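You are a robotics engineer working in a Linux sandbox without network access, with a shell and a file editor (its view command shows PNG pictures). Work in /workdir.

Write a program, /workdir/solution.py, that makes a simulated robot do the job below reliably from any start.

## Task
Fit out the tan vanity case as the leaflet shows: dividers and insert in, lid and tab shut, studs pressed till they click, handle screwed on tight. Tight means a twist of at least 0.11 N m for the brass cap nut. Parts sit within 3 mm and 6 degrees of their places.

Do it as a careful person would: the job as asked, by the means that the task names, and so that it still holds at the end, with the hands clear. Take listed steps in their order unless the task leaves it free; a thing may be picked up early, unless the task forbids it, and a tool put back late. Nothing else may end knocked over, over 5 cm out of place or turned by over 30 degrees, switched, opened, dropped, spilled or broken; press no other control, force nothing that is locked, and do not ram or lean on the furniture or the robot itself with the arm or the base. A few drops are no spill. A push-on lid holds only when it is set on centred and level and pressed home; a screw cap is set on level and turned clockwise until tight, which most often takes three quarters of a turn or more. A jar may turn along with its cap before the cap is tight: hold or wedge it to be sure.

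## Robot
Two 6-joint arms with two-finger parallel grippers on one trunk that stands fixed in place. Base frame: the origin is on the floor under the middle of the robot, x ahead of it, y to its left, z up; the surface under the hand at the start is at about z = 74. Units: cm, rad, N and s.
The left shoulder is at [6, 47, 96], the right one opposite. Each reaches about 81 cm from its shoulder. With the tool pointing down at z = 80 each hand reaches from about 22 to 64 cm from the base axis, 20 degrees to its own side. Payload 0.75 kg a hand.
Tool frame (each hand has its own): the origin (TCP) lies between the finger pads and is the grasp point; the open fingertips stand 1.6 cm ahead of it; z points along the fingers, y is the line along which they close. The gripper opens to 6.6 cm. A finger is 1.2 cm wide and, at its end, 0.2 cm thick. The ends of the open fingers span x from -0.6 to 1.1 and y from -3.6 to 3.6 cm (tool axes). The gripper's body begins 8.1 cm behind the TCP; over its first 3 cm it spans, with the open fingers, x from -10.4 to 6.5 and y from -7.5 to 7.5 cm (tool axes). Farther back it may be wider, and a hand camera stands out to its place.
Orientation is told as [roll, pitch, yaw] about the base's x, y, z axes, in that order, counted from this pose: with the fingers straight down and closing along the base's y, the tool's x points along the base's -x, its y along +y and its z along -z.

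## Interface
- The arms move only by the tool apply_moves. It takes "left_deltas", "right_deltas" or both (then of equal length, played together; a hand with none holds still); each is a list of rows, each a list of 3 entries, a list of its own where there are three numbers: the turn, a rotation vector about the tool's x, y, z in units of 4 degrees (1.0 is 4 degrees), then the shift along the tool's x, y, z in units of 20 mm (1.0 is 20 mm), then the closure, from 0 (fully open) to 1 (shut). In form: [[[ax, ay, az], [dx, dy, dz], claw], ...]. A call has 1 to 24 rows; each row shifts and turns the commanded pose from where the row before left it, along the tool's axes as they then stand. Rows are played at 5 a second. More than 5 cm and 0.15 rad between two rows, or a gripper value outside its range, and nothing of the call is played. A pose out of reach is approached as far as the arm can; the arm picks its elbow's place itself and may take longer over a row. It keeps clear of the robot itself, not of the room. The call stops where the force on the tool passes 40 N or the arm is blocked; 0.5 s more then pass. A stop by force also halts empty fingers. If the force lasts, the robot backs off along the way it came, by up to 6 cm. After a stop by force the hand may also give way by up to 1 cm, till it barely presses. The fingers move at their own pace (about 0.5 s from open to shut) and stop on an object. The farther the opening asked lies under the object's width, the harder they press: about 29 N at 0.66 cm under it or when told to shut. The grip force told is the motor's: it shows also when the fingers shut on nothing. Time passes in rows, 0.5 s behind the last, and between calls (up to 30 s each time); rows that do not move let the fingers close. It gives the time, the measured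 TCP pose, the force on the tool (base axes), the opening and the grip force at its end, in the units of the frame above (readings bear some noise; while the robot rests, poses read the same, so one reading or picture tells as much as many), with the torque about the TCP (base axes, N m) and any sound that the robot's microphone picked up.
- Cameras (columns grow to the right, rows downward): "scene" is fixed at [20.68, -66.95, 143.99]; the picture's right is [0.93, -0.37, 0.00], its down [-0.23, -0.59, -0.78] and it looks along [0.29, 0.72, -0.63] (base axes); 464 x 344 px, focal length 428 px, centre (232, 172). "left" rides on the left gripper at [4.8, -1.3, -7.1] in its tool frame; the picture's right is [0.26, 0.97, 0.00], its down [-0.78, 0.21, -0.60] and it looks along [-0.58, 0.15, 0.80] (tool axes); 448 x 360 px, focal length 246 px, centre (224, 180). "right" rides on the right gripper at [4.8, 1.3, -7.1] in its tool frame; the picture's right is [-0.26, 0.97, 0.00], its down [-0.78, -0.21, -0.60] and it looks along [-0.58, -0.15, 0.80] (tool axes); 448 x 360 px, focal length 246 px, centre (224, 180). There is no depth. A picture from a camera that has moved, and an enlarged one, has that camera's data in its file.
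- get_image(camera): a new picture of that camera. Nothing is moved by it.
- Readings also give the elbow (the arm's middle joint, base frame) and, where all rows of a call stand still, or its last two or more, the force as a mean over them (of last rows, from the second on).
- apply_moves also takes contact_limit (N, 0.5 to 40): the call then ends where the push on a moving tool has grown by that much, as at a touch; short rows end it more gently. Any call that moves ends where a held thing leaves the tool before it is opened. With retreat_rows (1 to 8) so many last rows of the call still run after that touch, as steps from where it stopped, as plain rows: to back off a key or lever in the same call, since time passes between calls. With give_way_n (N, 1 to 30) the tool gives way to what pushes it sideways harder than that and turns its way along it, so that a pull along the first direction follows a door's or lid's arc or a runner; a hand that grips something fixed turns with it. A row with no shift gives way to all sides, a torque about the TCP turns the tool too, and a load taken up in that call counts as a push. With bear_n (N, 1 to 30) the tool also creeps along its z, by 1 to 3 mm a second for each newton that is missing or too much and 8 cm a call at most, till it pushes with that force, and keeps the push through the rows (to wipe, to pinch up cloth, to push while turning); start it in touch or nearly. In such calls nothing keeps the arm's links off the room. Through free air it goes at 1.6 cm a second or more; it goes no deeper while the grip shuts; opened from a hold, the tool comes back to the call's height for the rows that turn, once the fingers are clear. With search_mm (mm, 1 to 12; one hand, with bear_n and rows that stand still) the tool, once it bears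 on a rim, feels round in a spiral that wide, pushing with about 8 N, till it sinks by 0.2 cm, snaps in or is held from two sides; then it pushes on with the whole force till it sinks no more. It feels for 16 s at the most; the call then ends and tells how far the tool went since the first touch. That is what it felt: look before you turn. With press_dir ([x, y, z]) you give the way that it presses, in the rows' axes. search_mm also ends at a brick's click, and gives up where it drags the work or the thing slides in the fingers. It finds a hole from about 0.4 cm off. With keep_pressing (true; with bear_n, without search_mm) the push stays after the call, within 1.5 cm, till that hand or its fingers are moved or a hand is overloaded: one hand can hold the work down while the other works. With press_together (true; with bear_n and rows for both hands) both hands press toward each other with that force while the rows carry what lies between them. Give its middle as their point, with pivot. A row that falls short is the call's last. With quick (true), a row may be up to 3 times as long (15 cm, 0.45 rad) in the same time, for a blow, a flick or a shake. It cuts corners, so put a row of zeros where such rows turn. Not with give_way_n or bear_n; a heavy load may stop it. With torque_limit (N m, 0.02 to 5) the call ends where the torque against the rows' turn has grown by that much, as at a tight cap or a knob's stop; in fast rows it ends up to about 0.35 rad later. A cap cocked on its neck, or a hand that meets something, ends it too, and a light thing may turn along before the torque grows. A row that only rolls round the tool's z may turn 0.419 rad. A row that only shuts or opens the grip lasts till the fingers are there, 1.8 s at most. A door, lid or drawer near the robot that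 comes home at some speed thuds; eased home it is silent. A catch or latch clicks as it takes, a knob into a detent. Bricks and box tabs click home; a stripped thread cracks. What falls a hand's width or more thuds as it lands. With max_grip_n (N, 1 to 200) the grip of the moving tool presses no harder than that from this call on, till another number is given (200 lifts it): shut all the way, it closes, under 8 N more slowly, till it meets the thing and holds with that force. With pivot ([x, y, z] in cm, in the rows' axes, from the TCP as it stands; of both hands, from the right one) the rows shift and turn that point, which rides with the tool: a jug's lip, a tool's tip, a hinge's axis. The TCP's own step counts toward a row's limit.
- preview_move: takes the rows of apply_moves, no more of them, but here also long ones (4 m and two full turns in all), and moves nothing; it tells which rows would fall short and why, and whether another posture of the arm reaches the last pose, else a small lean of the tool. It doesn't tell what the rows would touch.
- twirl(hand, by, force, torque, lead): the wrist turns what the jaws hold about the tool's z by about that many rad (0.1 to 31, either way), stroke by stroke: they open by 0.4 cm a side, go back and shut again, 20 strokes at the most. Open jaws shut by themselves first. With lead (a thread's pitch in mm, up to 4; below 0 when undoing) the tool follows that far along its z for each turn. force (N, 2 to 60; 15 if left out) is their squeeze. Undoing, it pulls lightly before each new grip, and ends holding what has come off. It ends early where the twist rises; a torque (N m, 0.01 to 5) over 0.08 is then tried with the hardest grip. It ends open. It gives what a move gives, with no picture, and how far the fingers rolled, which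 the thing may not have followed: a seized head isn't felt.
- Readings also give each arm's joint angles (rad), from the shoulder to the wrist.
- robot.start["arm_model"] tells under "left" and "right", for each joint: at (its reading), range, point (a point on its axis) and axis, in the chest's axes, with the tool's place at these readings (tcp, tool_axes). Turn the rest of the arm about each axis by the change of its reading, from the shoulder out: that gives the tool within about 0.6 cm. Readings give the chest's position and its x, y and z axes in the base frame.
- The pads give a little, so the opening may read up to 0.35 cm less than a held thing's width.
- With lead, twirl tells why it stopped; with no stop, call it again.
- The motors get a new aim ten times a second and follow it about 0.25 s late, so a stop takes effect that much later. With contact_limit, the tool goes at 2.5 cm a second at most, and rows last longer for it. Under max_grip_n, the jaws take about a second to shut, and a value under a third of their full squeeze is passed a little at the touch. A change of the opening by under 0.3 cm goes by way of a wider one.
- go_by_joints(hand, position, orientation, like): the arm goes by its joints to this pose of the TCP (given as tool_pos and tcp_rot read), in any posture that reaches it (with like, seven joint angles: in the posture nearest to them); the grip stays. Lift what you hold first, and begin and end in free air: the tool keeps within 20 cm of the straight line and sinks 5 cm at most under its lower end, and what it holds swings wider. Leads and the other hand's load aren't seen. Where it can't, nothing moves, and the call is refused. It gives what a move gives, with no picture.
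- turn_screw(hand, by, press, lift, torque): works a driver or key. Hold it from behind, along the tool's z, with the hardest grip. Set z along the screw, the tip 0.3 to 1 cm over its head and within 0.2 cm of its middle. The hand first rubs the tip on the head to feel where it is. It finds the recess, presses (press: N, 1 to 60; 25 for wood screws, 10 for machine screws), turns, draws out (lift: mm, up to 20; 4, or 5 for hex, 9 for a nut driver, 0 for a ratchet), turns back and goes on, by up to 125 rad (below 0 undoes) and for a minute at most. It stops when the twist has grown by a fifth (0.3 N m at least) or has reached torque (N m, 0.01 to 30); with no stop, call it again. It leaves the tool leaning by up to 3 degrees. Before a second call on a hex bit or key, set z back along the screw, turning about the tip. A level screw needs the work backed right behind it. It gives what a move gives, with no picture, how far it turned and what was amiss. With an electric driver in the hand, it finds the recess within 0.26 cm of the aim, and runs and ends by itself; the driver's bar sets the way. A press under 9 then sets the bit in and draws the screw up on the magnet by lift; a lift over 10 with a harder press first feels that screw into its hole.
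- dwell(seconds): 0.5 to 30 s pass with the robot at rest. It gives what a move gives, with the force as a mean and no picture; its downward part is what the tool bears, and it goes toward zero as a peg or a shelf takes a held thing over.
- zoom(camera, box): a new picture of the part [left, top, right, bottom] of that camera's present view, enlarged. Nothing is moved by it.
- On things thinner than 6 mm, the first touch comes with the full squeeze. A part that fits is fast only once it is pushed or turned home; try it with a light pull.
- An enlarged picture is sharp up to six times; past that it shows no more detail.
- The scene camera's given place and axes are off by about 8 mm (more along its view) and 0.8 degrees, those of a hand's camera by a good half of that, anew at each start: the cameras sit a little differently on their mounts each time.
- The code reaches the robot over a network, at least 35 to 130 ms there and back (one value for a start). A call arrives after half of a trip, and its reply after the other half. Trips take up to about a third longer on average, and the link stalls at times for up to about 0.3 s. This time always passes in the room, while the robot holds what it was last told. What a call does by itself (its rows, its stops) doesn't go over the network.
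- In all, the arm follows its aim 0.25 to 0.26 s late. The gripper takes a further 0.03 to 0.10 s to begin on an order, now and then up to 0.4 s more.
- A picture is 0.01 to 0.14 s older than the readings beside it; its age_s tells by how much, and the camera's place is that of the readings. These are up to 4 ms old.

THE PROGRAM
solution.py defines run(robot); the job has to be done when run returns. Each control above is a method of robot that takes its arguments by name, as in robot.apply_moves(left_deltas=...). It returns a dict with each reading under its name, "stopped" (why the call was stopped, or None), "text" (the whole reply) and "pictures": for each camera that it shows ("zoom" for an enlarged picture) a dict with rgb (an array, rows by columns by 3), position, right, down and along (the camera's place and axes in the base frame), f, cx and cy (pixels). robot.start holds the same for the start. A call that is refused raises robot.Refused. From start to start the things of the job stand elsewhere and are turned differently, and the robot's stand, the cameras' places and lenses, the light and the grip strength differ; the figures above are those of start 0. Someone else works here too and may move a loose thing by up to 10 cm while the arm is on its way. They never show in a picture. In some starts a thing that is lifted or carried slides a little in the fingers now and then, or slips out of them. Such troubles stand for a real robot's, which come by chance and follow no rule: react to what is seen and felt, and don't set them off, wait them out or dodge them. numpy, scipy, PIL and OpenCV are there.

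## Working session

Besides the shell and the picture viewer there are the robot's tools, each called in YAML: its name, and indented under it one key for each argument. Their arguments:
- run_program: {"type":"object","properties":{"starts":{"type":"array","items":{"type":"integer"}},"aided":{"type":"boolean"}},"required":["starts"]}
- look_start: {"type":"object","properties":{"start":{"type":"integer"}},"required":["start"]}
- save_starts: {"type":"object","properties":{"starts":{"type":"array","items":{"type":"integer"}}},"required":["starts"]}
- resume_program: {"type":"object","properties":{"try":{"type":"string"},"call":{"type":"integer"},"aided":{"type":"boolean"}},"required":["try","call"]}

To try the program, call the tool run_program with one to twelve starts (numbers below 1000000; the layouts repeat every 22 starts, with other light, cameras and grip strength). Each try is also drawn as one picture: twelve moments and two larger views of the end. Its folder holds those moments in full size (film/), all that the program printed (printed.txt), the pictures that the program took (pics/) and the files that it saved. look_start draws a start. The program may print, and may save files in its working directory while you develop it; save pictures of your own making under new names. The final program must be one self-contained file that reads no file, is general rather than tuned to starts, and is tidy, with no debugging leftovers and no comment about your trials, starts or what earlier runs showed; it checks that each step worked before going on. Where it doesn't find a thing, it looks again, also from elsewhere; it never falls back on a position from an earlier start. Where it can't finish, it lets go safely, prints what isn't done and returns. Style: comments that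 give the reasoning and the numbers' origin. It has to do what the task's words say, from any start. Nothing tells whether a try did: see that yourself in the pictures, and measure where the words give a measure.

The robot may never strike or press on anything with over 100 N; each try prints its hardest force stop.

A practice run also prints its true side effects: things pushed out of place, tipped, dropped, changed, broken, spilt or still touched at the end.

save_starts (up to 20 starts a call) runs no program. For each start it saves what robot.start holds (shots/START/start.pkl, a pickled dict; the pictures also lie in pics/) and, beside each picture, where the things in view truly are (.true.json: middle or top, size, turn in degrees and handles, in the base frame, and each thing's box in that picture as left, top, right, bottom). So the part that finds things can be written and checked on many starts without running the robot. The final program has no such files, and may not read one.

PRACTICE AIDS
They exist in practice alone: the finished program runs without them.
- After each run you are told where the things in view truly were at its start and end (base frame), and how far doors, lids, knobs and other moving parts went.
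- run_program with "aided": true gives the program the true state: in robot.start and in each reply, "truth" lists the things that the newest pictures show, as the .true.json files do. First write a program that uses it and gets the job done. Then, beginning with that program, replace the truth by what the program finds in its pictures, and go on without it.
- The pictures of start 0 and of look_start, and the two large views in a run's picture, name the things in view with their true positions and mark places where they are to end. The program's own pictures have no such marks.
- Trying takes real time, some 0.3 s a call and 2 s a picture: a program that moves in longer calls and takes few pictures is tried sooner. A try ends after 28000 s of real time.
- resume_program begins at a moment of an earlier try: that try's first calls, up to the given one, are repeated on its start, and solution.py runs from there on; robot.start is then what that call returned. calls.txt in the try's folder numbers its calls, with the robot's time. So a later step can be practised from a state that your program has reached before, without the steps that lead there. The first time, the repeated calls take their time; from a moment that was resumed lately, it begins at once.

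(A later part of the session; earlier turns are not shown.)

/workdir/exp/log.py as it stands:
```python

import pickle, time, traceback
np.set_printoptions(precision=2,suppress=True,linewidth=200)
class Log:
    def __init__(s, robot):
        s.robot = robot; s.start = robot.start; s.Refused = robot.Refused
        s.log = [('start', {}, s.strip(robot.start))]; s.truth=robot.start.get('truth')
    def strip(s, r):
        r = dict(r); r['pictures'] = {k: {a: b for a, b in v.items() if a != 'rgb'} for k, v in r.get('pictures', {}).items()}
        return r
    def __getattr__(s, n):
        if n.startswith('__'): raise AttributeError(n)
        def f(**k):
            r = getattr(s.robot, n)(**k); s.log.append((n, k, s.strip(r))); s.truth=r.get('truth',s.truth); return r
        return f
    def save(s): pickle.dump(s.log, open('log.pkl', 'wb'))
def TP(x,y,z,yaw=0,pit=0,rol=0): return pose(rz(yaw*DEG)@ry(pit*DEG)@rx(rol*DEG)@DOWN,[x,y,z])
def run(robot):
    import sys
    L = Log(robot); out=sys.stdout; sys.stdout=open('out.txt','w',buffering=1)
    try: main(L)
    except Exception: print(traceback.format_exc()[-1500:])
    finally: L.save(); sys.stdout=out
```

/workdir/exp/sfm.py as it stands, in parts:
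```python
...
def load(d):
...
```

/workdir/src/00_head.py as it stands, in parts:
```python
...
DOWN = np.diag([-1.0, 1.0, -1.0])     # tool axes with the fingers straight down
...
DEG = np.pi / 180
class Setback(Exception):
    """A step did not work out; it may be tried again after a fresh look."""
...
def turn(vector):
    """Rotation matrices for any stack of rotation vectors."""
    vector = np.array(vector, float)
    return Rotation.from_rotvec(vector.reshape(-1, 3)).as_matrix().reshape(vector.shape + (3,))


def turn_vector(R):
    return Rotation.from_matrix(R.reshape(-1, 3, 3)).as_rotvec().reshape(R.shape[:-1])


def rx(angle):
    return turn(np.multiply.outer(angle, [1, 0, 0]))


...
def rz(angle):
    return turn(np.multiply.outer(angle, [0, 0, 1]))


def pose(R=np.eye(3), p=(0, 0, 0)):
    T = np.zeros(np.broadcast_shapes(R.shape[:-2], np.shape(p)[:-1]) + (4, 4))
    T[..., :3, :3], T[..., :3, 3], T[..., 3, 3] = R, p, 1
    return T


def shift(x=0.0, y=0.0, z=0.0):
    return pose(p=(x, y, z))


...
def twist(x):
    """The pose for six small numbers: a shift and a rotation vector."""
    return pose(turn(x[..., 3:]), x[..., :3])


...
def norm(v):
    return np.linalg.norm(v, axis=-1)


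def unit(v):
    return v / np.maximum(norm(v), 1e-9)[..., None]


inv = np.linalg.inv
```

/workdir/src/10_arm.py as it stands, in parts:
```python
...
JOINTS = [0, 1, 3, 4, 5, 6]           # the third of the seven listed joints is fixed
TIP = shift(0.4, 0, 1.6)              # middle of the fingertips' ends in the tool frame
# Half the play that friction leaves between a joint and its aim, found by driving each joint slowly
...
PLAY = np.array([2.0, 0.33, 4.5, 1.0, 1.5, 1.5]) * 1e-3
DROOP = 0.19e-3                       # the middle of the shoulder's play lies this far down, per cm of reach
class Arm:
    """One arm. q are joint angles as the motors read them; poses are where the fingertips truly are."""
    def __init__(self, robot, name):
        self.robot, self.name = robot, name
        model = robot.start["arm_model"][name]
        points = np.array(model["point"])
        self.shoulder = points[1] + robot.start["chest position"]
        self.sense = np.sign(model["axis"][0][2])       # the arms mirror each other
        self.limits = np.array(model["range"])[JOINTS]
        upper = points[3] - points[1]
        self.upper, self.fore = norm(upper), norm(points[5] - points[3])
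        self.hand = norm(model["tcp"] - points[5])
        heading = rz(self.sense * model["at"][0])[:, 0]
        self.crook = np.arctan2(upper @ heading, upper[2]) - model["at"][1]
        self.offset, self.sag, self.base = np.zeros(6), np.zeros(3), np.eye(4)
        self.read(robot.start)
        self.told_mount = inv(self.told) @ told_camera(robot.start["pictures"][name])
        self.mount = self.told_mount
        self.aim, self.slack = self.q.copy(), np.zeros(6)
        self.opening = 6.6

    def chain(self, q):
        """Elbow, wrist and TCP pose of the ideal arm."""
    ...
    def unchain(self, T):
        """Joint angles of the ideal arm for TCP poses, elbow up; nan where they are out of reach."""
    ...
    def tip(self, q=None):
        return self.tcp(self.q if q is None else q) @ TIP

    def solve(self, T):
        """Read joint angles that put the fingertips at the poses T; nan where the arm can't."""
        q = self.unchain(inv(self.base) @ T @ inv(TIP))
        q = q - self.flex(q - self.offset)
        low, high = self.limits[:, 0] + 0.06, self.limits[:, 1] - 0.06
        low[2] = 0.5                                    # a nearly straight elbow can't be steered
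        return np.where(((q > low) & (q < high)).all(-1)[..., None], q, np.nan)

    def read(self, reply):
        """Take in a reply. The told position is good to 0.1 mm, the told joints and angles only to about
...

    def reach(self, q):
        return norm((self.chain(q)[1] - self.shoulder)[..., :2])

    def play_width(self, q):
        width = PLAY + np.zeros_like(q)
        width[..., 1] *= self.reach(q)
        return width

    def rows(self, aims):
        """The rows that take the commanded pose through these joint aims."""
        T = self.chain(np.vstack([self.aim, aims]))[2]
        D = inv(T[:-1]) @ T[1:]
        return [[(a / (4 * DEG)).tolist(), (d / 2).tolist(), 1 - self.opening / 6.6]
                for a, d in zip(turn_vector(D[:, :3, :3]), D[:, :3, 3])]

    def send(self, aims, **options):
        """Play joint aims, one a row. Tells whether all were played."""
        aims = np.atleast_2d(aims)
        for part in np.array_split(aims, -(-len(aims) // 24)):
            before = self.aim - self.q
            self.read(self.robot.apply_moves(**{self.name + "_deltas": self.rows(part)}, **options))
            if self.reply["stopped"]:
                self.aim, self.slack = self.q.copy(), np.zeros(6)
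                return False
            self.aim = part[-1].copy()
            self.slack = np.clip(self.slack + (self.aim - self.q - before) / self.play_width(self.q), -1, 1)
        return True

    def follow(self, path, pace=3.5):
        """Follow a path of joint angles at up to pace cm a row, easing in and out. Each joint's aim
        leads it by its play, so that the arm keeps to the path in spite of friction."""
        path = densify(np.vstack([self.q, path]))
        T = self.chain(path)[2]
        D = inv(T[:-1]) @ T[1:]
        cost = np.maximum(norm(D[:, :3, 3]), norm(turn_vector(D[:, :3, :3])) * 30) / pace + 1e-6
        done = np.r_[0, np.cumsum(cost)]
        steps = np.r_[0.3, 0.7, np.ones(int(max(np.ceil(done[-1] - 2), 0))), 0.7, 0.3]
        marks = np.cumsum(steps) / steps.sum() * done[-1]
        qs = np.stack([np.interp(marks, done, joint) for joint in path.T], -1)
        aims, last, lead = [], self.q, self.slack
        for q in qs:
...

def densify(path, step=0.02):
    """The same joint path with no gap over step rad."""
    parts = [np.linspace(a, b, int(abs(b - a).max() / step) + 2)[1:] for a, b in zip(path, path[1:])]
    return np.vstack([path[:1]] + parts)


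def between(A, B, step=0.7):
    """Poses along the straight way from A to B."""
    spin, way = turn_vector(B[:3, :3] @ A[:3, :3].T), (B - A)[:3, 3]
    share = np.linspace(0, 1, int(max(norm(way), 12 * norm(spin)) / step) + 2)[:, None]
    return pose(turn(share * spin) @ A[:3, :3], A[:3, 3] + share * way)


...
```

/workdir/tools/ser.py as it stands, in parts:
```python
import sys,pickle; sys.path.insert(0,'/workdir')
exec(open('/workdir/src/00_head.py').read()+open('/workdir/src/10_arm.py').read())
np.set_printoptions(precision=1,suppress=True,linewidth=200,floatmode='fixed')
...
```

View /workdir/tmp/m.png

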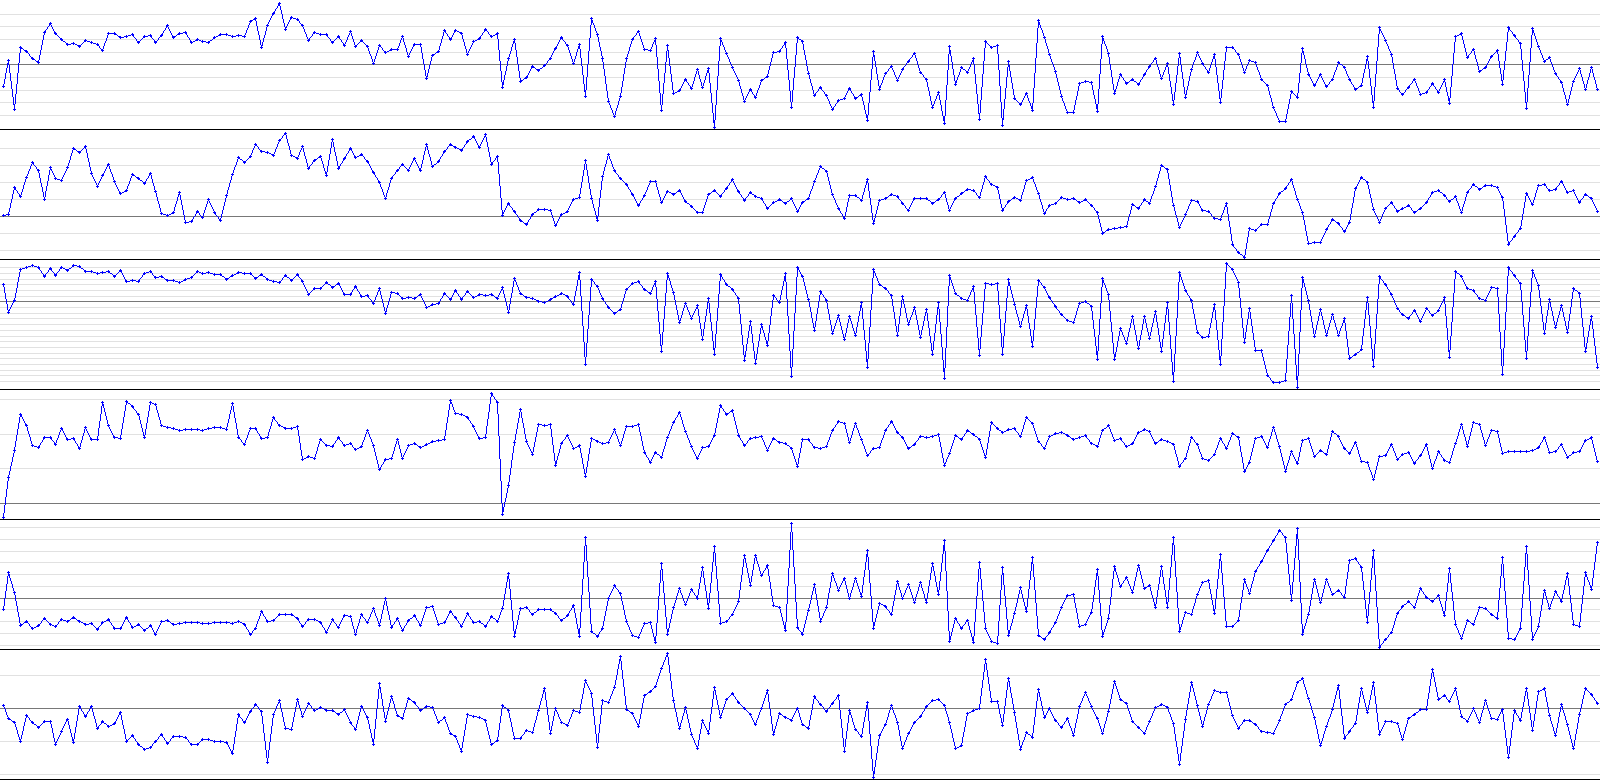

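```bash
cd /workdir && python - <<'E'
s=open('src/10_arm.py').read()
a=s.index("    def reach(self, q):"); b=s.index("def densify")
s=s[:a]+'''    def reach(self, q):
        return norm((self.chain(q)[1] - self.shoulder)[..., :2])

    def aim_for(self, q, slack):
        """The aim that holds the joints at q, each at the place slack (-1 to 1) within its play."""
        lead = slack * PLAY
        lead[1] = (lead[1] - DROOP) * self.reach(q)
        return q + lead

    def resync(self):
        """After a stop, the robot's commanded pose is the measured one."""
        self.aim, self.command, self.slack = self.q.copy(), self.chain(self.q)[2], np.zeros(6)

    def rows(self, aims):
        """The rows that take the commanded pose on through these joint aims."""
        rows = []
        for T in self.chain(aims)[2]:
            D = inv(self.command) @ T
            spin, way = np.round(turn_vector(D[:3, :3]) / (4 * DEG), 2), np.round(D[:3, 3] / 2, 2)
            self.command = self.command @ pose(turn(spin * 4 * DEG), way * 2)
            rows.append([spin.tolist(), way.tolist(), 1 - self.opening / WIDEST])
        self.aim = aims[-1].copy()
        return rows

    def send(self, aims, **options):
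        """Play joint aims, one a row. Tells whether all were played."""
        aims = np.atleast_2d(aims)
        for part in np.array_split(aims, -(-len(aims) // 24)):
            self.read(self.robot.apply_moves(**{self.name + "_deltas": self.rows(part)}, **options))
            self.heard += str(self.reply.get("heard", ""))
            if self.reply["stopped"]:
                self.resync()
                return False
        return True

    def play(self, aims, **options):
        if not self.send(aims, **options):
            raise Setback("the %s arm was stopped: %s" % (self.name, self.reply["stopped"]))

    def aims_along(self, path, pace, fine=False):
        """Aims that follow a path of joint angles at up to pace cm a row. Each joint's aim leads it by
        its play, so that the arm keeps to the path in spite of friction. A fine move also carries on
        the error that the aim has at present, and goes in even steps; others ease in and out."""
        path = densify(np.vstack([self.q, path]))
        T = self.chain(path)[2]
        D = inv(T[:-1]) @ T[1:]
        done = np.r_[0, np.cumsum(np.maximum(norm(D[:, :3, 3]), 30 * norm(turn_vector(D[:, :3, :3]))) / pace + 1e-6)]
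        steps = np.ones(max(round(done[-1]), 1)) if fine else np.r_[0.5, np.ones(int(done[-1])), 0.6, 0.25]
        marks = np.cumsum(steps) / steps.sum() * done[-1]
        trim = self.aim - self.aim_for(self.q, self.slack) if fine else self.trim
        aims, last = [], self.q
        for q in np.stack([np.interp(marks, done, joint) for joint in path.T], -1):
            moving = abs(q - last) > 1.5e-3
            self.slack, last = np.where(moving, np.sign(q - last), self.slack), np.where(moving, q, last)
            aims.append(self.aim_for(q, self.slack) + trim)
        return np.array(aims)

    def follow(self, path, pace=3.5):
        """A move through free air. What it misses by trims the aims of the moves that follow."""
        self.play(self.aims_along(path, pace))
        self.trim = self.trim + 0.3 * np.clip(path[-1] - self.q, -0.01, 0.01)

    def line(self, T, start=None):
        """Joint path for a straight move of the fingertips."""
        path = self.solve(between(self.tip() if start is None else start, T))
        if np.isnan(path[-1]).any():
            raise Setback("out of the %s arm's reach" % self.name)
        return path[~np.isnan(path[:, 0])]

    def glide(self, T, pace=0.5):
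        """A short, fine, straight move."""
        self.play(self.aims_along(self.line(T), pace, fine=True))

    def wrist_shift(self, way):
        """The change of the two wrist joints that moves the fingertips by a level way (x, y)."""
        J = (self.tip(self.q + 1e-4 * np.eye(6)[3:5]) - self.tip())[:, :2, 3].T / 1e-4
        return np.r_[0, 0, 0, np.linalg.solve(J.T @ J + 4 * np.eye(2), J.T @ way), 0]

    def centre(self, T, within=0.05, tries=9):
        """Bring the fingertips plumb over or under a near pose, at their present height. The shoulder
        moves in jerks and is left alone. The wrist has the least play and the shortest lever, so it
        makes up for what the heavy joints leave; 2 mm by the wrist tilt the tool by half a degree."""
        for attempt in range(tries):
            now = self.tip()
            skew = turn_vector(T[:3, :3] @ now[:3, :3].T)
            if norm((T - now)[:2, 3]) < within * (1 + attempt / 8) and norm(skew * [0.5, 0.5, 1]) < within / 5:
                break
            need = np.nan_to_num(self.solve(shift(z=(now - T)[2, 3]) @ T) - self.q)
            need[:3] *= [abs(need[0]) > 4e-3, False, abs(need[2]) > 5e-3]
            need += self.wrist_shift((T - self.tip(self.q + need))[:2, 3])
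            slack = np.where(abs(need) > 1.5e-3, np.sign(need), self.slack * [0.6, 1, 0.6, 1, 1, 1])
            aim = self.aim + 0.6 * need + 0.7 * (slack - self.slack) * PLAY
            self.slack = slack
            # The robot passes over changes under about 2 mm, so the shoulder's aim first makes a
            # larger detour within its play, which moves nothing.
            self.play([aim - [0, np.copysign(0.012, slack[1]), 0, 0, 0, 0], aim])

    def grip(self, opening, **options):
        self.opening = opening
        self.play(self.aim, **options)
        return self.gap


'''+s[b:]
s=s.replace("""        self.aim, self.slack = self.q.copy(), np.zeros(6)
        self.opening = 6.6
""","""        self.resync()
        self.trim, self.opening, self.heard = np.zeros(6), WIDEST, ""
""").replace("TIP = shift","WIDEST = 6.6\nTIP = shift")
open('src/10_arm.py','w').write(s)
E
cat > exp/t0.py <<'E'
CAL={'left':([20.9,1.7-1,0.2+2.56,-66.3,-25.9,18.2],[0.04,-.17,-.26,-2.9e-3,2.1e-3,.4e-3],[-.27,-.16,.19,4.8e-3,-.4e-3,-.8e-3]),
 'right':([-18.9,5.7,-8+8.3,55.5,-19.4,55.3],[.25,.08,-.59,-1.2e-3,-1.6e-3,-.2e-3],[-.33,.06,.51,1e-3,-2.8e-3,-.8e-3])}
def begin(robot):
    out=[]
    for h in('left','right'):
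        if h not in robot.start['pictures']: robot.start['pictures'][h]=robot.get_image(camera=h)['pictures'][h]
        A=Arm(robot,h); c=[np.array(x) for x in CAL[h]]; A.offset=c[0]/1e3; A.mount=A.told_mount@twist(c[1]); A.base=pose(p=A.shoulder-[0,0,4.8])@twist(c[2])@pose(p=-A.shoulder+[0,0,4.8])
        A.opening=min(A.gap,6.6) if robot.start[h+'_finger_force']<3 else 0
        if robot.start['time']>0:
            r=robot.start; A.read(robot.go_by_joints(hand=h,position=r[h+'_tool_pos'],orientation=r[h+'_tcp_rot'],like=r[h+'_joint angles']))
        out.append(A)
    return out
SC={'position': [13.49, -70.23, 122.71], 'right': [0.9361, -0.3516, 0.0], 'down': [-0.1463, -0.3895, -0.9094], 'along': [0.3198, 0.8513, -0.416], 'f': 472.6}
def scene(robot,P,size):
    p=SC; R=np.c_[p['right'],p['down'],p['along']]; y=(np.array(P)-p['position'])@R; u=y[:2]/y[2]*p['f']+[232,172]; w=size/y[2]*p['f']/2
    return robot.zoom(camera='scene',box=[int(max(u[0]-w,0)),int(max(u[1]-w*.74,0)),int(min(u[0]+w,464)),int(min(u[1]+w*.74,344))])
def show(A,tag):
    r=A.reply; print(len(A.robot.log)-1,tag,'tip',A.tip()[:3,3],'F',r[A.h+'_force'],'Mz',r[A.h+'_torque'][2],'op',A.gap,A.heard,r['stopped'] or ''); A.heard=''
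def true(robot,n,P=None,cam='left',say=True):
    if cam: robot.get_image(camera=cam)
    l=[t for t in robot.truth if t['name'].endswith(n)]
    if not l: print('   unseen',n); return None
    t=l[0] if P is None else min(l,key=lambda t:norm(np.array(t['centre'])[:2]-P[:2]))
    if say: print('   TRUE',n,t['centre'],t.get('yaw'),t.get('tilt'),t.get('now',''))
    return pose(rz((t.get('yaw') or 0)*DEG),t['centre'])
def at(T,z): return pose(T[:3,:3],np.r_[T[:2,3],z])
def over(A,T,z):
    a=at(A.tip(),z); b=at(T,z); A.follow(np.vstack([A.line(a),A.line(T,b)]))
def pick(A,T,w,z):
    A.opening=w; over(A,shift(z=2.5)@T,z); A.centre(T,0.08); A.glide(T); A.centre(T,0.07); show(A,'at'); A.grip(0); show(A,'grip')
def tool(T,x,y,z,yaw): return at(T@pose(rz(yaw*DEG)@DOWN,[x,y,0]),z)
def wiggle(A,r0,r1,n=20):
    a=np.arange(n)*1.0; r=np.linspace(r0,r1,n)
    A.play([A.aim+A.wrist_shift(r[i]*np.array([np.cos(a[i]),np.sin(a[i])]))+[0,0.004*(-1)**i,0,0,0,0] for i in range(n)]+[A.aim])
def insert(A,T,depth):
    "T: pose at first touch"
    A.glide(shift(z=0.35)@T); A.centre(T); show(A,'hover'); A.glide(shift(z=-depth)@T); show(A,'down')
    for r0,r1 in((.08,.2),(.2,.35)):
        if A.tip()[2,3]<T[2,3]-0.6*depth: return True
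        wiggle(A,r0,r1); show(A,'wiggled')
    return A.tip()[2,3]<T[2,3]-0.6*depth
E
cat > exp/t1.py <<'E'
def main(robot):
    L,R=begin(robot); st=robot.start['truth']
    R.follow(R.line(TP(30,-30,104,30)))
    C=true(robot,'vanity case',cam=None); LD=true(robot,'long divider',cam=None); SD=true(robot,'short divider',cam=None); I=true(robot,'insert',cam=None)
    G=tool(C,0,-5.25,78.8,0); pick(L,G,3,101); true(robot,'vanity case')
    L.glide(shift(z=1)@G); show(L,'lift1'); true(robot,'vanity case')
    L.glide(shift(z=4)@G); show(L,'lift4'); true(robot,'vanity case'); scene(robot,C[:3,3],35); true(robot,'lid',cam=None)
    print(robot.dwell(seconds=1)['left_mean force'])
    C2=pose(rz(45*DEG),[46,17,77.9]); G2=tool(C2,0,-5.25,78.8,0)
    L.glide(shift(z=4)@G2,1.5); show(L,'moved'); true(robot,'vanity case'); L.glide(G2); show(L,'down'); true(robot,'vanity case'); L.grip(3); show(L,'open'); L.follow(L.line(at(G2,90)))
    C=true(robot,'vanity case'); true(robot,'lid',cam=None)
    G=tool(LD,1.2,0,77.0,0); pick(L,G,2.5,101); L.glide(shift(z=3)@G); true(robot,'long divider')
    T=tool(C,1.2,0,81.8+2.4,0); over(L,shift(z=14)@T,104)
    def tilt(T,a): return T@shift(z=2.4)@pose(rx(a*DEG))@shift(z=-2.4)
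    print(tilt(T,-5)[:3,2],C[:3,1])
    L.follow(L.line(tilt(shift(z=2)@T,-5))); true(robot,'long divider')
    insert(L,tilt(T,-5),0.8); true(robot,'long divider')
    T=at(T,79+2.4); insert(L,tilt(T,-2),0.8); true(robot,'long divider'); true(robot,'vanity case',cam=None); scene(robot,C[:3,3]+[0,0,8],35)
    L.glide(at(T,79.2)); show(L,'deep'); true(robot,'long divider'); L.grip(2); true(robot,'long divider'); L.follow(L.line(at(T,100))); C=true(robot,'vanity case')
E
cat src/00_head.py src/10_arm.py exp/log.py exp/t0.py exp/t1.py > solution.py
```

```text
(no output)
```

run_program:
  starts: [5]
  aided: true

```text
start 5: the program ran to its end; ended at 2 s after 2 calls; force stops 0; side effects: none; picture: runs/014_start5/film.png
truly, at the start (base frame, cm): tan vanity case middle [44.9, 18.1, 77.9], turned 84.0 degrees; long divider middle [47.1, 39.4, 76.8], turned 2.0 degrees; short divider middle [47.3, 35.0, 76.8], turned 2.0 degrees; cream jewellery insert middle [30.6, 9.2, 75.3], turned -100.0 degrees; leather handle middle [30.7, 29.3, 75.5], turned -60.0 degrees; brass handle collar middle [58.9, 6.9, 74.3], turned -120.0 degrees; brass handle collar middle [36.9, -14.5, 75.3], turned -136.0 degrees; brass cap nut middle [45.6, -12.4, 76.0], turned -23.0 degrees; brass cap nut middle [59.3, -21.5, 75.0], turned -102.0 degrees; brass corner stud middle [63.3, -13.0, 74.8], turned 66.0 degrees; brass corner stud middle [39.9, -0.3, 74.8], turned 6.0 degrees; brass corner stud middle [26.4, -3.8, 74.8], turned -98.0 degrees; brass corner stud middle [42.5, 5.5, 74.8], turned 170.0 degrees; closing tab middle [35.7, 19.1, 94.7], turned to 85.0 degrees (shut 0.0, open 100.0); vanity case lid middle [37.4, 19.0, 87.1], turned to 102.0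 degrees (shut 0.0, open 102.0); divider stand middle [47.2, 37.2, 75.0], turned -88.0 degrees
truly, at the end (base frame, cm): tan vanity case middle [44.9, 18.1, 77.9], turned 84.0 degrees; long divider middle [47.1, 39.4, 76.8], turned 2.0 degrees; short divider middle [47.3, 35.0, 76.8], turned 2.0 degrees; cream jewellery insert middle [30.6, 9.2, 75.3], turned -100.0 degrees; leather handle middle [30.7, 29.3, 75.5], turned -60.0 degrees; brass handle collar middle [58.9, 6.9, 74.3], turned -120.0 degrees; brass handle collar middle [36.9, -14.5, 75.3], turned -136.0 degrees; brass cap nut middle [45.6, -12.4, 76.0], turned -23.0 degrees; brass cap nut middle [59.3, -21.5, 75.0], turned -102.0 degrees; brass corner stud middle [63.3, -13.0, 74.8], turned 66.0 degrees; brass corner stud middle [39.9, -0.3, 74.8], turned 6.0 degrees; brass corner stud middle [26.4, -3.8, 74.8], turned -98.0 degrees; brass corner stud middle [42.5, 5.5, 74.8], turned 170.0 degrees; closing tab middle [35.7, 19.1, 94.7], turned to 85.0 degrees (shut 0.0, open 100.0); vanity case lid middle [37.4, 19.0, 87.1], turned to 102.0 degrees (shut 0.0, open 102.0); white paint trough middle [28.7, -34.5, 75.5], turned -90.0 degrees
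truly, parts that move: closing tab turns from 0 (shut) to 100 (open) degrees: 85 at the start, 85 to 85 on the way, 85 at the end; vanity case lid turns from 0 (shut) to 102 (open) degrees: 102 at the start, 102 to 102 on the way, 102 at the end
```

```bash
cd /workdir && cat > tools/out <<'E'
#!/bin/bash
cat $(ls -d /workdir/runs/* | tail -1)/out.txt | sed 's/  */ /g'
E
chmod +x tools/out; tools/out
```

```text
 TRUE vanity case [44.9, 18.1, 77.9] 84.0 0 
 TRUE long divider [47.1, 39.4, 76.8] 2.0 0 
 TRUE short divider [47.3, 35.0, 76.8] 2.0 0 
 TRUE insert [30.6, 9.2, 75.3] -100.0 0 
solution.py", line 314, in run
 try: main(L)
 ~~~~^^^
 File "solution.py", line 362, in main
 G=tool(C,0,-5.25,78.8,0); pick(L,G,3,101); true(robot,'vanity case')
 ~~~~^^^^^^^^^^^
 File "solution.py", line 346, in pick
 A.opening=w; over(A,shift(z=2.5)@T,z); A.centre(T,0.08); A.glide(T); A.centre(T,0.07); show(A,'at'); A.grip(0); show(A,'grip')
 ~~~~^^^^^^^^^^^^^^^^^^^^
 File "solution.py", line 344, in over
 a=at(A.tip(),z); b=at(T,z); A.follow(np.vstack([A.line(a),A.line(T,b)]))
 ~~~~~~~~^^^^^^^^^^^^^^^^^^^^^^^^^^^^^^^^^^^^
 File "solution.py", line 234, in follow
 self.play(self.aims_along(path, pace))
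 ~~~~~~~~~^^^^^^^^^^^^^^^^^^^^^^^^^^^^^
 File "solution.py", line 211, in play
 if not self.send(aims, **options):
 ~~~~~~~~~^^^^^^^^^^^^^^^^^
 File "solution.py", line 203, in send
 self.read(self.robot.apply_moves(**{self.name + "_deltas": self.rows(part)}, **options))
 ~~~~~~~~~~~~~~~~~~~~~~^^^^^^^^^^^^^^^^^^^^^^^^^^^^^^^^^^^^^^^^^^^^^^^^^^^^^^^
 File "solution.py", line 307, in f
 r = getattr(s.robot, n)(**k); s.log.append((n, k, s.strip(r))); s.truth=r.get('truth',s.truth); return r
 ~~~~~~~~~~~~^^
Refused: row 17 steps farther than a row can; nothing moved
```

```bash
cd /workdir && python - <<'E'
s=open('src/10_arm.py').read()
s=s.replace('''        aims = np.atleast_2d(aims)
        for part''','''        aims = np.vstack([self.aim, aims])
        splits = (self.strides(aims) / 4.4).astype(int) + 1         # a row may go 5 cm and 0.15 rad
        aims = np.vstack([np.linspace(a, b, n + 1)[1:] for a, b, n in zip(aims, aims[1:], splits)])
        for part''')
s=s.replace('''    def rows(self, aims):''','''    def strides(self, path):
        """Lengths of a joint path's steps at the tool, with 1 rad counted as 30 cm."""
        T = self.chain(path)[2]
        D = inv(T[:-1]) @ T[1:]
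        return np.maximum(norm(D[:, :3, 3]), 30 * norm(turn_vector(D[:, :3, :3])))

    def rows(self, aims):''')
s=s.replace('''        T = self.chain(path)[2]
        D = inv(T[:-1]) @ T[1:]
        done = np.r_[0, np.cumsum(np.maximum(norm(D[:, :3, 3]), 30 * norm(turn_vector(D[:, :3, :3]))) / pace + 1e-6)]
''','''        done = np.r_[0, np.cumsum(self.strides(path) / pace + 1e-6)]
''')
open('src/10_arm.py','w').write(s)
E
sed -i "s/A\.h+/A.name+/g" exp/t0.py; cat src/00_head.py src/10_arm.py exp/log.py exp/t0.py exp/t1.py > solution.py
cat > tools/fake.py <<'E'
# kinematic stand-in for the robot, to catch plain coding errors before a real try
import sys,pickle; sys.path.insert(0,'/workdir')
import numpy as np, solution as S
class Fake:
    class Refused(Exception): pass
    def __init__(s,n):
        import json,glob
        s.start=pickle.load(open('/workdir/shots/%s/start.pkl'%n,'rb')); s.r=dict(s.start)
        f=glob.glob('/workdir/runs/011_start%s/log.pkl'%n)
        if f: s.start['truth']=s.r['truth']=pickle.load(open(f[0],'rb'))[0][2]['truth']
        s.A={h:S.Arm(s,h) for h in('left','right')}; s.t=0
    def apply_moves(s,**k):
        for h,A in s.A.items():
            if h+'_deltas' not in k: continue
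            assert len(k[h+'_deltas'])<=24
            for a,t,c in k[h+'_deltas']:
                assert S.norm(t)*2<=5 and (S.norm(a)*4*S.DEG<=0.15 or not any(a[:2])) and 0<=c<=1,(a,t,c)
                A.command=A.command@S.pose(S.turn(np.array(a)*4*S.DEG),np.array(t)*2); q=A.unchain(A.command); assert not np.isnan(q).any()
                A.q=np.clip(A.q,2*q-A.aim_for(q,np.ones(6)),2*q-A.aim_for(q,-np.ones(6))); s.t+=.2
            T=A.chain(A.q)[2]; s.r.update({h+'_tool_pos':T[:3,3],h+'_tcp_rot':S.Rotation.from_matrix(T[:3,:3]@S.DOWN).as_euler('xyz'),h+'_joint angles':np.insert(A.q,2,0),h+'_opening':6.6*(1-c),h+'_mean force':[0,0,0]})
        s.t+=.55; s.r['time']=s.t; s.r['stopped']=None; return dict(s.r)
    def get_image(s,**k): return dict(s.r)
    zoom=dwell=go_by_joints=get_image
if __name__=='__main__':
    F=Fake(sys.argv[1]); S.main(S.Log(F)); print(F.t)
E
python tools/fake.py 5 | tail -8
```

```text
[0, 0, 0]
12 moved tip [49.74 13.33 82.78] F [0.7, 0.7, -0.3] Mz 0.01 op 0.0  
   TRUE vanity case [44.9, 18.1, 77.9] 84.0 0 
14 down tip [49.7  13.28 78.8 ] F [0.7, 0.7, -0.3] Mz 0.01 op 0.0  
   TRUE vanity case [44.9, 18.1, 77.9] 84.0 0 
16 open tip [49.7  13.28 78.8 ] F [0.7, 0.7, -0.3] Mz 0.01 op 3.0  
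   TRUE vanity case [44.9, 18.1, 77.9] 84.0 0 
   TRUE lid [37.4, 19.0, 87.1] None None 102.0Traceback (most recent call last):
  File "/workdir/tools/fake.py", line 25, in <module>
    F=Fake(sys.argv[1]); S.main(S.Log(F)); print(F.t)
                         ~~~~~~^^^^^^^^^^
  File "/workdir/solution.py", line 375, in main
    G=tool(LD,1.2,0,77.0,0); pick(L,G,2.5,101); L.glide(shift(z=3)@G); true(robot,'long divider')
                             ~~~~^^^^^^^^^^^^^
  File "/workdir/solution.py", line 352, in pick
    A.opening=w; over(A,shift(z=2.5)@T,z); A.centre(T,0.08); A.glide(T); A.centre(T,0.07); show(A,'at'); A.grip(0); show(A,'grip')
                 ~~~~^^^^^^^^^^^^^^^^^^^^
  File "/workdir/solution.py", line 350, in over
    a=at(A.tip(),z); b=at(T,z); A.follow(np.vstack([A.line(a),A.line(T,b)]))
                                                    ~~~~~~^^^
  File "/workdir/solution.py", line 247, in line
    raise Setback("out of the %s arm's reach" % self.name)
solution.Setback: out of the left arm's reach
```

```bash
cd /workdir && python - <<'E'
import sys; sys.path.insert(0,'tools')
from fake import *
F=S.Log(Fake(5)); L,R=S.begin(F); LD=S.true(F,'long divider',cam=None); G=S.tool(LD,1.2,0,79.5,0); print(G,L.unchain(G),L.solve(G),L.limits)
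E
```

```text
   TRUE long divider [47.1, 39.4, 76.8] 2.0 0 
[[-1.   -0.03  0.   48.3 ]
 [-0.03  1.    0.   39.44]
 [ 0.    0.   -1.   79.5 ]
 [ 0.    0.    0.    1.  ]] [ 0.18  0.52  1.75 -0.    0.86  0.21] [0.15 0.51 1.72 0.07 0.94 0.18] [[-3.05  3.05]
 [-1.82  1.22]
 [ 0.03  3.11]
 [-3.05  3.05]
 [-1.83  2.2 ]
 [-3.05  3.05]]
```

```bash
cd /workdir && python - <<'E' | tail -12
import sys; sys.path.insert(0,'tools')
from fake import *
import traceback
try: S.main(S.Log(Fake(5)))
except Exception as e:
    tb=e.__traceback__
    while tb.tb_next: tb=tb.tb_next
    l=tb.tb_frame.f_locals; print(l['T'],l['start'],l['path'][-2:],l['self'].unchain(l['T']))
E
```

```text
12 moved tip [49.74 13.33 82.78] F [0.7, 0.7, -0.3] Mz 0.01 op 0.0  
   TRUE vanity case [44.9, 18.1, 77.9] 84.0 0 
14 down tip [49.7  13.28 78.8 ] F [0.7, 0.7, -0.3] Mz 0.01 op 0.0  
   TRUE vanity case [44.9, 18.1, 77.9] 84.0 0 
16 open tip [49.7  13.28 78.8 ] F [0.7, 0.7, -0.3] Mz 0.01 op 3.0  
   TRUE vanity case [44.9, 18.1, 77.9] 84.0 0 
   TRUE lid [37.4, 19.0, 87.1] None None 102.0
[[ -0.71  -0.71  -0.    49.68]
 [ -0.71   0.71  -0.    13.23]
 [  0.     0.    -1.   101.  ]
 [  0.     0.     0.     1.  ]] None [[nan nan nan nan nan nan]
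 [nan nan nan nan nan nan]] [0.66  nan  nan 0.   2.   1.44]
```

```bash
cd /workdir && python - <<'E'
s=open('exp/t0.py').read()
s=s.replace("""    a=at(A.tip(),z); b=at(T,z); A.follow(np.vstack([A.line(a),A.line(T,b)]))""","""    def high(T):
        T=at(T,z)
        while np.isnan(A.solve(T)).any(): T=pose(p=np.r_[unit((A.shoulder-T[:3,3])[:2])*.5,0])@T
        return T
    a=high(A.tip()); b=high(T); A.follow(np.vstack([A.line(a),A.line(T,b)]))""")
open('exp/t0.py','w').write(s)
E
cat src/00_head.py src/10_arm.py exp/log.py exp/t0.py exp/t1.py > solution.py; timeout 60 python tools/fake.py 5 | grep -v TRUE | tail -9
```

```text
20 at tip [48.31 39.44 77.  ] F [0.7, 0.7, -0.3] Mz 0.01 op 2.5  
21 grip tip [48.31 39.44 77.  ] F [0.7, 0.7, -0.3] Mz 0.01 op 0.0  
[-0.09  0.01 -1.  ] [-0.99  0.1   0.  ]
27 hover tip [45.25 19.29 84.54] F [0.7, 0.7, -0.3] Mz 0.01 op 0.0  
28 down tip [45.26 19.28 83.41] F [0.7, 0.7, -0.3] Mz 0.01 op 0.0  
31 hover tip [45.1  19.26 81.75] F [0.7, 0.7, -0.3] Mz 0.01 op 0.0  
32 down tip [45.05 19.27 80.57] F [0.7, 0.7, -0.3] Mz 0.01 op 0.0  
35 deep tip [45.04 19.33 79.2 ] F [0.7, 0.7, -0.3] Mz 0.01 op 0.0  
44.800000000000026
```

run_program:
  starts: [5]
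  aided: true

```text
start 5: the program ran to its end; ended at 70 s after 54 calls; force stops 0; side effects: none; picture: runs/015_start5/film.png
truly, at the start (base frame, cm): tan vanity case middle [44.9, 18.1, 77.9], turned 84.0 degrees; long divider middle [47.1, 39.4, 76.8], turned 2.0 degrees; short divider middle [47.3, 35.0, 76.8], turned 2.0 degrees; cream jewellery insert middle [30.6, 9.2, 75.3], turned -100.0 degrees; leather handle middle [30.7, 29.3, 75.5], turned -60.0 degrees; brass handle collar middle [58.9, 6.9, 74.3], turned -120.0 degrees; brass handle collar middle [36.9, -14.5, 75.3], turned -136.0 degrees; brass cap nut middle [45.6, -12.4, 76.0], turned -23.0 degrees; brass cap nut middle [59.3, -21.5, 75.0], turned -102.0 degrees; brass corner stud middle [63.3, -13.0, 74.8], turned 66.0 degrees; brass corner stud middle [39.9, -0.3, 74.8], turned 6.0 degrees; brass corner stud middle [26.4, -3.8, 74.8], turned -98.0 degrees; brass corner stud middle [42.5, 5.5, 74.8], turned 170.0 degrees; closing tab middle [35.7, 19.1, 94.7], turned to 85.0 degrees (shut 0.0, open 100.0); vanity case lid middle [37.4, 19.0, 87.1], turned to 102.0 degrees (shut 0.0, open 102.0); divider stand middle [47.2, 37.2, 75.0], turned -88.0 degrees
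truly, at the end (base frame, cm): tan vanity case middle [46.2, 17.0, 77.9], turned 44.0 degrees; long divider middle [46.2, 17.0, 76.7], turned 44.0 degrees; short divider middle [47.3, 34.9, 76.8], turned 2.0 degrees; cream jewellery insert middle [29.9, 9.3, 75.3], turned -99.0 degrees; leather handle middle [30.7, 29.3, 75.5], turned -60.0 degrees; brass handle collar middle [58.9, 6.9, 74.3], turned -120.0 degrees; brass handle collar middle [36.9, -14.5, 75.3], turned -136.0 degrees; brass cap nut middle [45.6, -12.4, 76.0], turned -23.0 degrees; brass cap nut middle [59.3, -21.5, 75.0], turned -102.0 degrees; brass corner stud middle [63.3, -13.0, 74.8], turned 66.0 degrees; brass corner stud middle [39.9, -0.3, 74.8], turned 6.0 degrees; brass corner stud middle [26.4, -3.8, 74.8], turned -98.0 degrees; brass corner stud middle [42.5, 5.5, 74.8], turned 170.0 degrees; closing tab middle [39.8, 23.6, 94.7], turned to 84.6 degrees (shut 0.0, open 100.0); vanity case lid middle [41.0, 22.4, 87.1], turned to 102.0 degrees (shut 0.0, open 102.0); white paint trough middle [28.7, -34.5, 75.5], turned -90.0 degrees
truly, parts that move: closing tab turns from 0 (shut) to 100 (open) degrees: 85 at the start, 84.6 to 85.1 on the way, 84.6 at the end; vanity case lid turns from 0 (shut) to 102 (open) degrees: 102 at the start, 102 to 102 on the way, 102 at the end
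```

```bash
cd /workdir && tools/out
```

```text
 TRUE vanity case [44.9, 18.1, 77.9] 84.0 0 
 TRUE long divider [47.1, 39.4, 76.8] 2.0 0 
 TRUE short divider [47.3, 35.0, 76.8] 2.0 0 
 TRUE insert [30.6, 9.2, 75.3] -100.0 0 
3 at tip [50.13 17.49 78.84] F [1.5, -0.4, 3.4] Mz -0.01 op 3.0 
4 grip tip [50.12 17.5 78.8 ] F [0.6, 0.3, 6.5] Mz 0.08 op 0.46 
 TRUE vanity case [44.8, 18.1, 77.9] 84.0 0 
6 lift1 tip [49.97 17.7 79.05] F [3.8, -2.3, -9.7] Mz 0.08 op 0.46 
 TRUE vanity case [44.7, 18.3, 78.1] 84.0 1 
8 lift4 tip [50.02 17.54 82.71] F [4.4, -3.0, -10.8] Mz 0.03 op 0.49 
 TRUE vanity case [44.8, 18.3, 81.6] 83.0 2 
 TRUE lid [37.0, 19.2, 90.6] None None 102.0
[2.08, -1.78, -10.34]
12 moved tip [49.73 13.41 82.94] F [-10.4, 7.7, -4.9] Mz 0.02 op 0.49 
 TRUE vanity case [46.1, 17.1, 81.9] 45.0 2 
14 down tip [50.04 13.11 79.84] F [1.3, -2.1, 8.8] Mz -0.07 op 0.46 
 TRUE vanity case [46.3, 16.8, 78.9] 44.0 7 
16 open tip [50.01 13.12 79.5 ] F [0.5, -1.0, 3.0] Mz 0.01 op 2.97 
 TRUE vanity case [46.3, 16.8, 78.9] 44.0 7 
 TRUE lid [41.9, 22.9, 88.1] None None 102.0
22 at tip [48.34 39.39 76.91] F [-1.5, -0.5, 2.3] Mz -0.03 op 2.48 
23 grip tip [48.31 39.37 76.86] F [-1.3, 1.4, 2.1] Mz 0.01 op 0.26 
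 TRUE long divider [47.1, 39.3, 80.1] 2.0 1 
[-0.06 0.06 -1. ] [-0.69 0.72 0. ]
 TRUE long divider [46.4, 16.7, 86.1] 44.0 5 
35 hover tip [47.31 17.46 84.32] F [1.4, 0.2, 1.4] Mz -0.05 op 0.26 
36 down tip [47.29 17.41 83.63] F [1.7, 0.8, 3.0] Mz -0.04 op 0.26 
 TRUE long divider [46.5, 16.5, 83.5] 44.0 5 
44 hover tip [47.15 17.55 82.7 ] F [-4.2, 1.6, -3.6] Mz 0.17 op 0.26 
45 down tip [47.49 17.39 81.3 ] F [-0.6, 0.4, 21.2] Mz 0.01 op 0.26 
46 wiggled tip [47.04 17.75 79.8 ] F [2.5, -3.5, 7.8] Mz 0.1 op 0.26 
 TRUE long divider [46.2, 16.9, 79.8] 44.0 5 
 TRUE vanity case [46.1, 16.8, 78.9] 44.0 6 
49 deep tip [47.16 17.72 79.64] F [6.3, -4.8, 0.1] Mz -0.01 op 0.26 
 TRUE long divider [46.3, 16.9, 79.6] 44.0 2 
 TRUE long divider [46.3, 16.8, 76.9] 44.0 2 
 TRUE vanity case [46.2, 17.0, 77.9] 44.0 0 
```

```bash
cd /workdir && cat > exp/t2.py <<'E'
def main(robot):
    L,R=begin(robot)
    C=pose(rz(44*DEG),[46.2,17,77.9]); SD=pose(rz(2*DEG),[47.3,34.9,76.8]); I=pose(rz(-99*DEG),[29.9,9.3,75.3])
    G=tool(SD,1.5,0,77.5,0); pick(L,G,2.5,102); L.glide(shift(z=3)@G); true(robot,'short divider')
    T=tool(C,0,-1.5,81.8+2.9,-90); over(L,shift(z=2)@T,104); true(robot,'short divider')
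    insert(L,T,0.8); true(robot,'short divider'); L.glide(at(T,80.5)); true(robot,'short divider')
    T=at(T,76.7+2.9); insert(L,T,1.0); true(robot,'short divider'); true(robot,'vanity case',cam=None); scene(robot,C[:3,3]+[0,0,8],35)
    L.glide(at(T,77.3)); show(L,'deep'); true(robot,'short divider'); L.grip(2); L.follow(L.line(at(T,92))); true(robot,'short divider'); true(robot,'long divider',cam=None); C=true(robot,'vanity case',cam=None)
    G=tool(I,0,-1.2,75.4,-90) if not np.isnan(L.solve(tool(I,0,-1.2,75.4,-90))).any() and 0 else tool(I,0,1.2,75.4,90)
    pick(L,G,3.5,102); L.glide(shift(z=3)@G); true(robot,'insert')
    T=tool(C,0,-1.2,81.8+1.4,-90); over(L,shift(z=2)@T,102); true(robot,'insert')
    insert(L,T,1.0); true(robot,'insert'); L.glide(at(T,80.2)); show(L,'deep'); true(robot,'insert'); L.grip(3); L.follow(L.line(at(T,92))); true(robot,'insert'); C=true(robot,'vanity case',cam=None)
    # lid: front finger just outside the lid's lower free edge
    def lid(a,gap,depth,roll):
        e=np.array([7.9,5.6-11.1*np.cos(a*DEG),3.9+11.1*np.sin(a*DEG)])
        return C@pose(rx(roll*DEG),e)@pose(DOWN,[0,3.3-gap,-depth])
    L.opening=6.6; over(L,lid(102,2.6,1.8,0),102); show(L,'straddle'); scene(robot,C[:3,3]+[0,0,8],35); true(robot,'lid',cam=None)
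    for a,g,d,r in((80,4.2,1.8,0),(72,3.0,1.8,3),(65,1.0,1.6,8),(45,0,1.5,18),(30,0,1.3,25),(18,0,1.2,28),(8,0,1.1,30),(0,0.3,1.0,30)):
        L.glide(lid(a,g,d,r),1.2); show(L,'lid %d'%a); scene(robot,C[:3,3]+[0,0,8],35); true(robot,'lid',cam=None)
    L.follow(L.line(shift(z=6)@L.tip())); C=true(robot,'vanity case'); true(robot,'tab',cam=None)
    L.opening=0; L.follow(L.line(tool(C,0,-8,86,0)))
    for y,z in((-8,82),(-7.8,80.5),(-7.4,79.7),(-6.9,79.5),(-6.5,79.5),(-6.1,79.5),(-5.7,79.5)):
        L.glide(tool(C,0,y,z,0)); show(L,'tab'); scene(robot,C[:3,3]+[0,0,4],25); true(robot,'tab',cam=None)
    true(robot,'vanity case',cam=None); L.glide(tool(C,0,-7.5,79.5,0)); L.follow(L.line(tool(C,0,-7.5,88,0))); true(robot,'tab')
E
cat src/00_head.py src/10_arm.py exp/log.py exp/t0.py exp/t2.py > solution.py; timeout 60 python tools/fake.py 5 | grep -v TRUE | tail -3
```

```text
69 tab tip [50.97 17.47 79.5 ] F [0.7, 0.7, -0.3] Mz 0.01 op 0.0  
71 tab tip [50.57 17.49 79.51] F [0.7, 0.7, -0.3] Mz 0.01 op 0.0  
69.00000000000018
```

resume_program:
  try: "015_start5"
  call: 54
  aided: true

```text
start 5: the program ran to its end; ended at 120 s after 36 calls; force stops 1, the hardest at 41 N; side effects: vc short is still touched; picture: runs/016_start5/film.png
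truly, at the start (base frame, cm): tan vanity case middle [44.9, 18.1, 77.9], turned 84.0 degrees; long divider middle [47.1, 39.4, 76.8], turned 2.0 degrees; short divider middle [47.3, 35.0, 76.8], turned 2.0 degrees; cream jewellery insert middle [30.6, 9.2, 75.3], turned -100.0 degrees; leather handle middle [30.7, 29.3, 75.5], turned -60.0 degrees; brass handle collar middle [58.9, 6.9, 74.3], turned -120.0 degrees; brass handle collar middle [36.9, -14.5, 75.3], turned -136.0 degrees; brass cap nut middle [45.6, -12.4, 76.0], turned -23.0 degrees; brass cap nut middle [59.3, -21.5, 75.0], turned -102.0 degrees; brass corner stud middle [63.3, -13.0, 74.8], turned 66.0 degrees; brass corner stud middle [39.9, -0.3, 74.8], turned 6.0 degrees; brass corner stud middle [26.4, -3.8, 74.8], turned -98.0 degrees; brass corner stud middle [42.5, 5.5, 74.8], turned 170.0 degrees; closing tab middle [35.7, 19.1, 94.7], turned to 85.0 degrees (shut 0.0, open 100.0); vanity case lid middle [37.4, 19.0, 87.1], turned to 102.0 degrees (shut 0.0, open 102.0); divider stand middle [47.2, 37.2, 75.0], turned -88.0 degrees
truly, at the end (base frame, cm): tan vanity case middle [46.9, 16.0, 77.9], turned 47.0 degrees; long divider middle [47.0, 16.0, 76.7], turned 47.0 degrees; short divider middle [46.9, 16.1, 79.8], turned -46.0 degrees; cream jewellery insert middle [29.9, 9.3, 75.3], turned -99.0 degrees; leather handle middle [30.7, 29.3, 75.5], turned -60.0 degrees; brass handle collar middle [58.9, 6.9, 74.3], turned -120.0 degrees; brass handle collar middle [36.9, -14.5, 75.3], turned -136.0 degrees; brass cap nut middle [45.6, -12.4, 76.0], turned -23.0 degrees; brass cap nut middle [59.3, -21.5, 75.0], turned -102.0 degrees; brass corner stud middle [63.3, -13.0, 74.8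], turned 66.0 degrees; brass corner stud middle [39.9, -0.3, 74.8], turned 6.0 degrees; brass corner stud middle [26.4, -3.8, 74.8], turned -98.0 degrees; brass corner stud middle [42.5, 5.5, 74.8], turned 170.0 degrees; vanity case lid middle [41.4, 21.1, 87.1], turned to 102.0 degrees (shut 0.0, open 102.0); fittings board middle [46.0, -10.2, 74.5], turned -84.0 degrees; leaflet middle [69.9, 35.0, 87.3], turned -87.0 degrees
truly, parts that move: closing tab turns from 0 (shut) to 100 (open) degrees: 85 at the start, 84.5 to 85.1 on the way, 84.6 at the end; vanity case lid turns from 0 (shut) to 102 (open) degrees: 102 at the start, 102 to 102 on the way, 102 at the end
```

```bash
cd /workdir && tools/out
```

```text
10 at tip [48.82 34.92 77.58] F [0.0, 0.0, 1.7] Mz 0.01 op 2.48 
11 grip tip [48.81 34.92 77.56] F [0.1, 0.4, 2.6] Mz 0.04 op 0.26 
 TRUE short divider [47.2, 34.8, 79.7] 2.0 1 
 TRUE short divider [45.9, 16.8, 85.3] -47.0 1 
19 hover tip [47.24 15.96 85. ] F [-4.5, 2.7, 0.6] Mz 0.01 op 0.26 
20 down tip [47.47 15.84 84.72] F [1.2, -0.4, 11.8] Mz -0.03 op 0.26 
21 wiggled tip [47.49 15.74 84.68] F [-0.8, 1.1, 9.3] Mz 0.0 op 0.26 
22 wiggled tip [47.49 15.72 84.62] F [-0.3, -0.4, 8.7] Mz 0.0 op 0.26 
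 TRUE short divider [46.5, 16.6, 83.8] -47.0 3 
 TRUE short divider [47.1, 16.0, 79.9] -46.0 45 
35 hover tip [47.18 15.94 81.1 ] F [0.9, 0.0, 18.9] Mz -0.06 op 0.26 
Traceback (most recent call last):
 File "solution.py", line 320, in run
 try: main(L)
 ~~~~^^^
 File "solution.py", line 374, in main
 T=at(T,76.7+2.9); insert(L,T,1.0); true(robot,'short divider'); true(robot,'vanity case',cam=None); scene(robot,C[:3,3]+[0,0,8],35)
 ~~~~~~^^^^^^^^^
 File "solution.py", line 363, in insert
 A.glide(shift(z=0.35)@T); A.centre(T); show(A,'hover'); A.glide(shift(z=-depth)@T); show(A,'down')
 ~~~~~~~^^^^^^^^^^^^^^^^^^^
 File "solution.py", line 252, in glide
 self.play(self.aims_along(self.line(T), pace, fine=True))
 ~~~~~~~~~^^^^^^^^^^^^^^^^^^^^^^^^^^^^^^^^^^^^^^^^^^^^^^^^
 File "solution.py", line 220, in play
 raise Setback("the %s arm was stopped: %s" % (self.name, self.reply["stopped"]))
<run_path>.Setback: the left arm was stopped: stopped in row 5 (left hand): the force on the tool passed its limit at 41 N (the readings are from after the stop); the commanded pose is now the measured one
```

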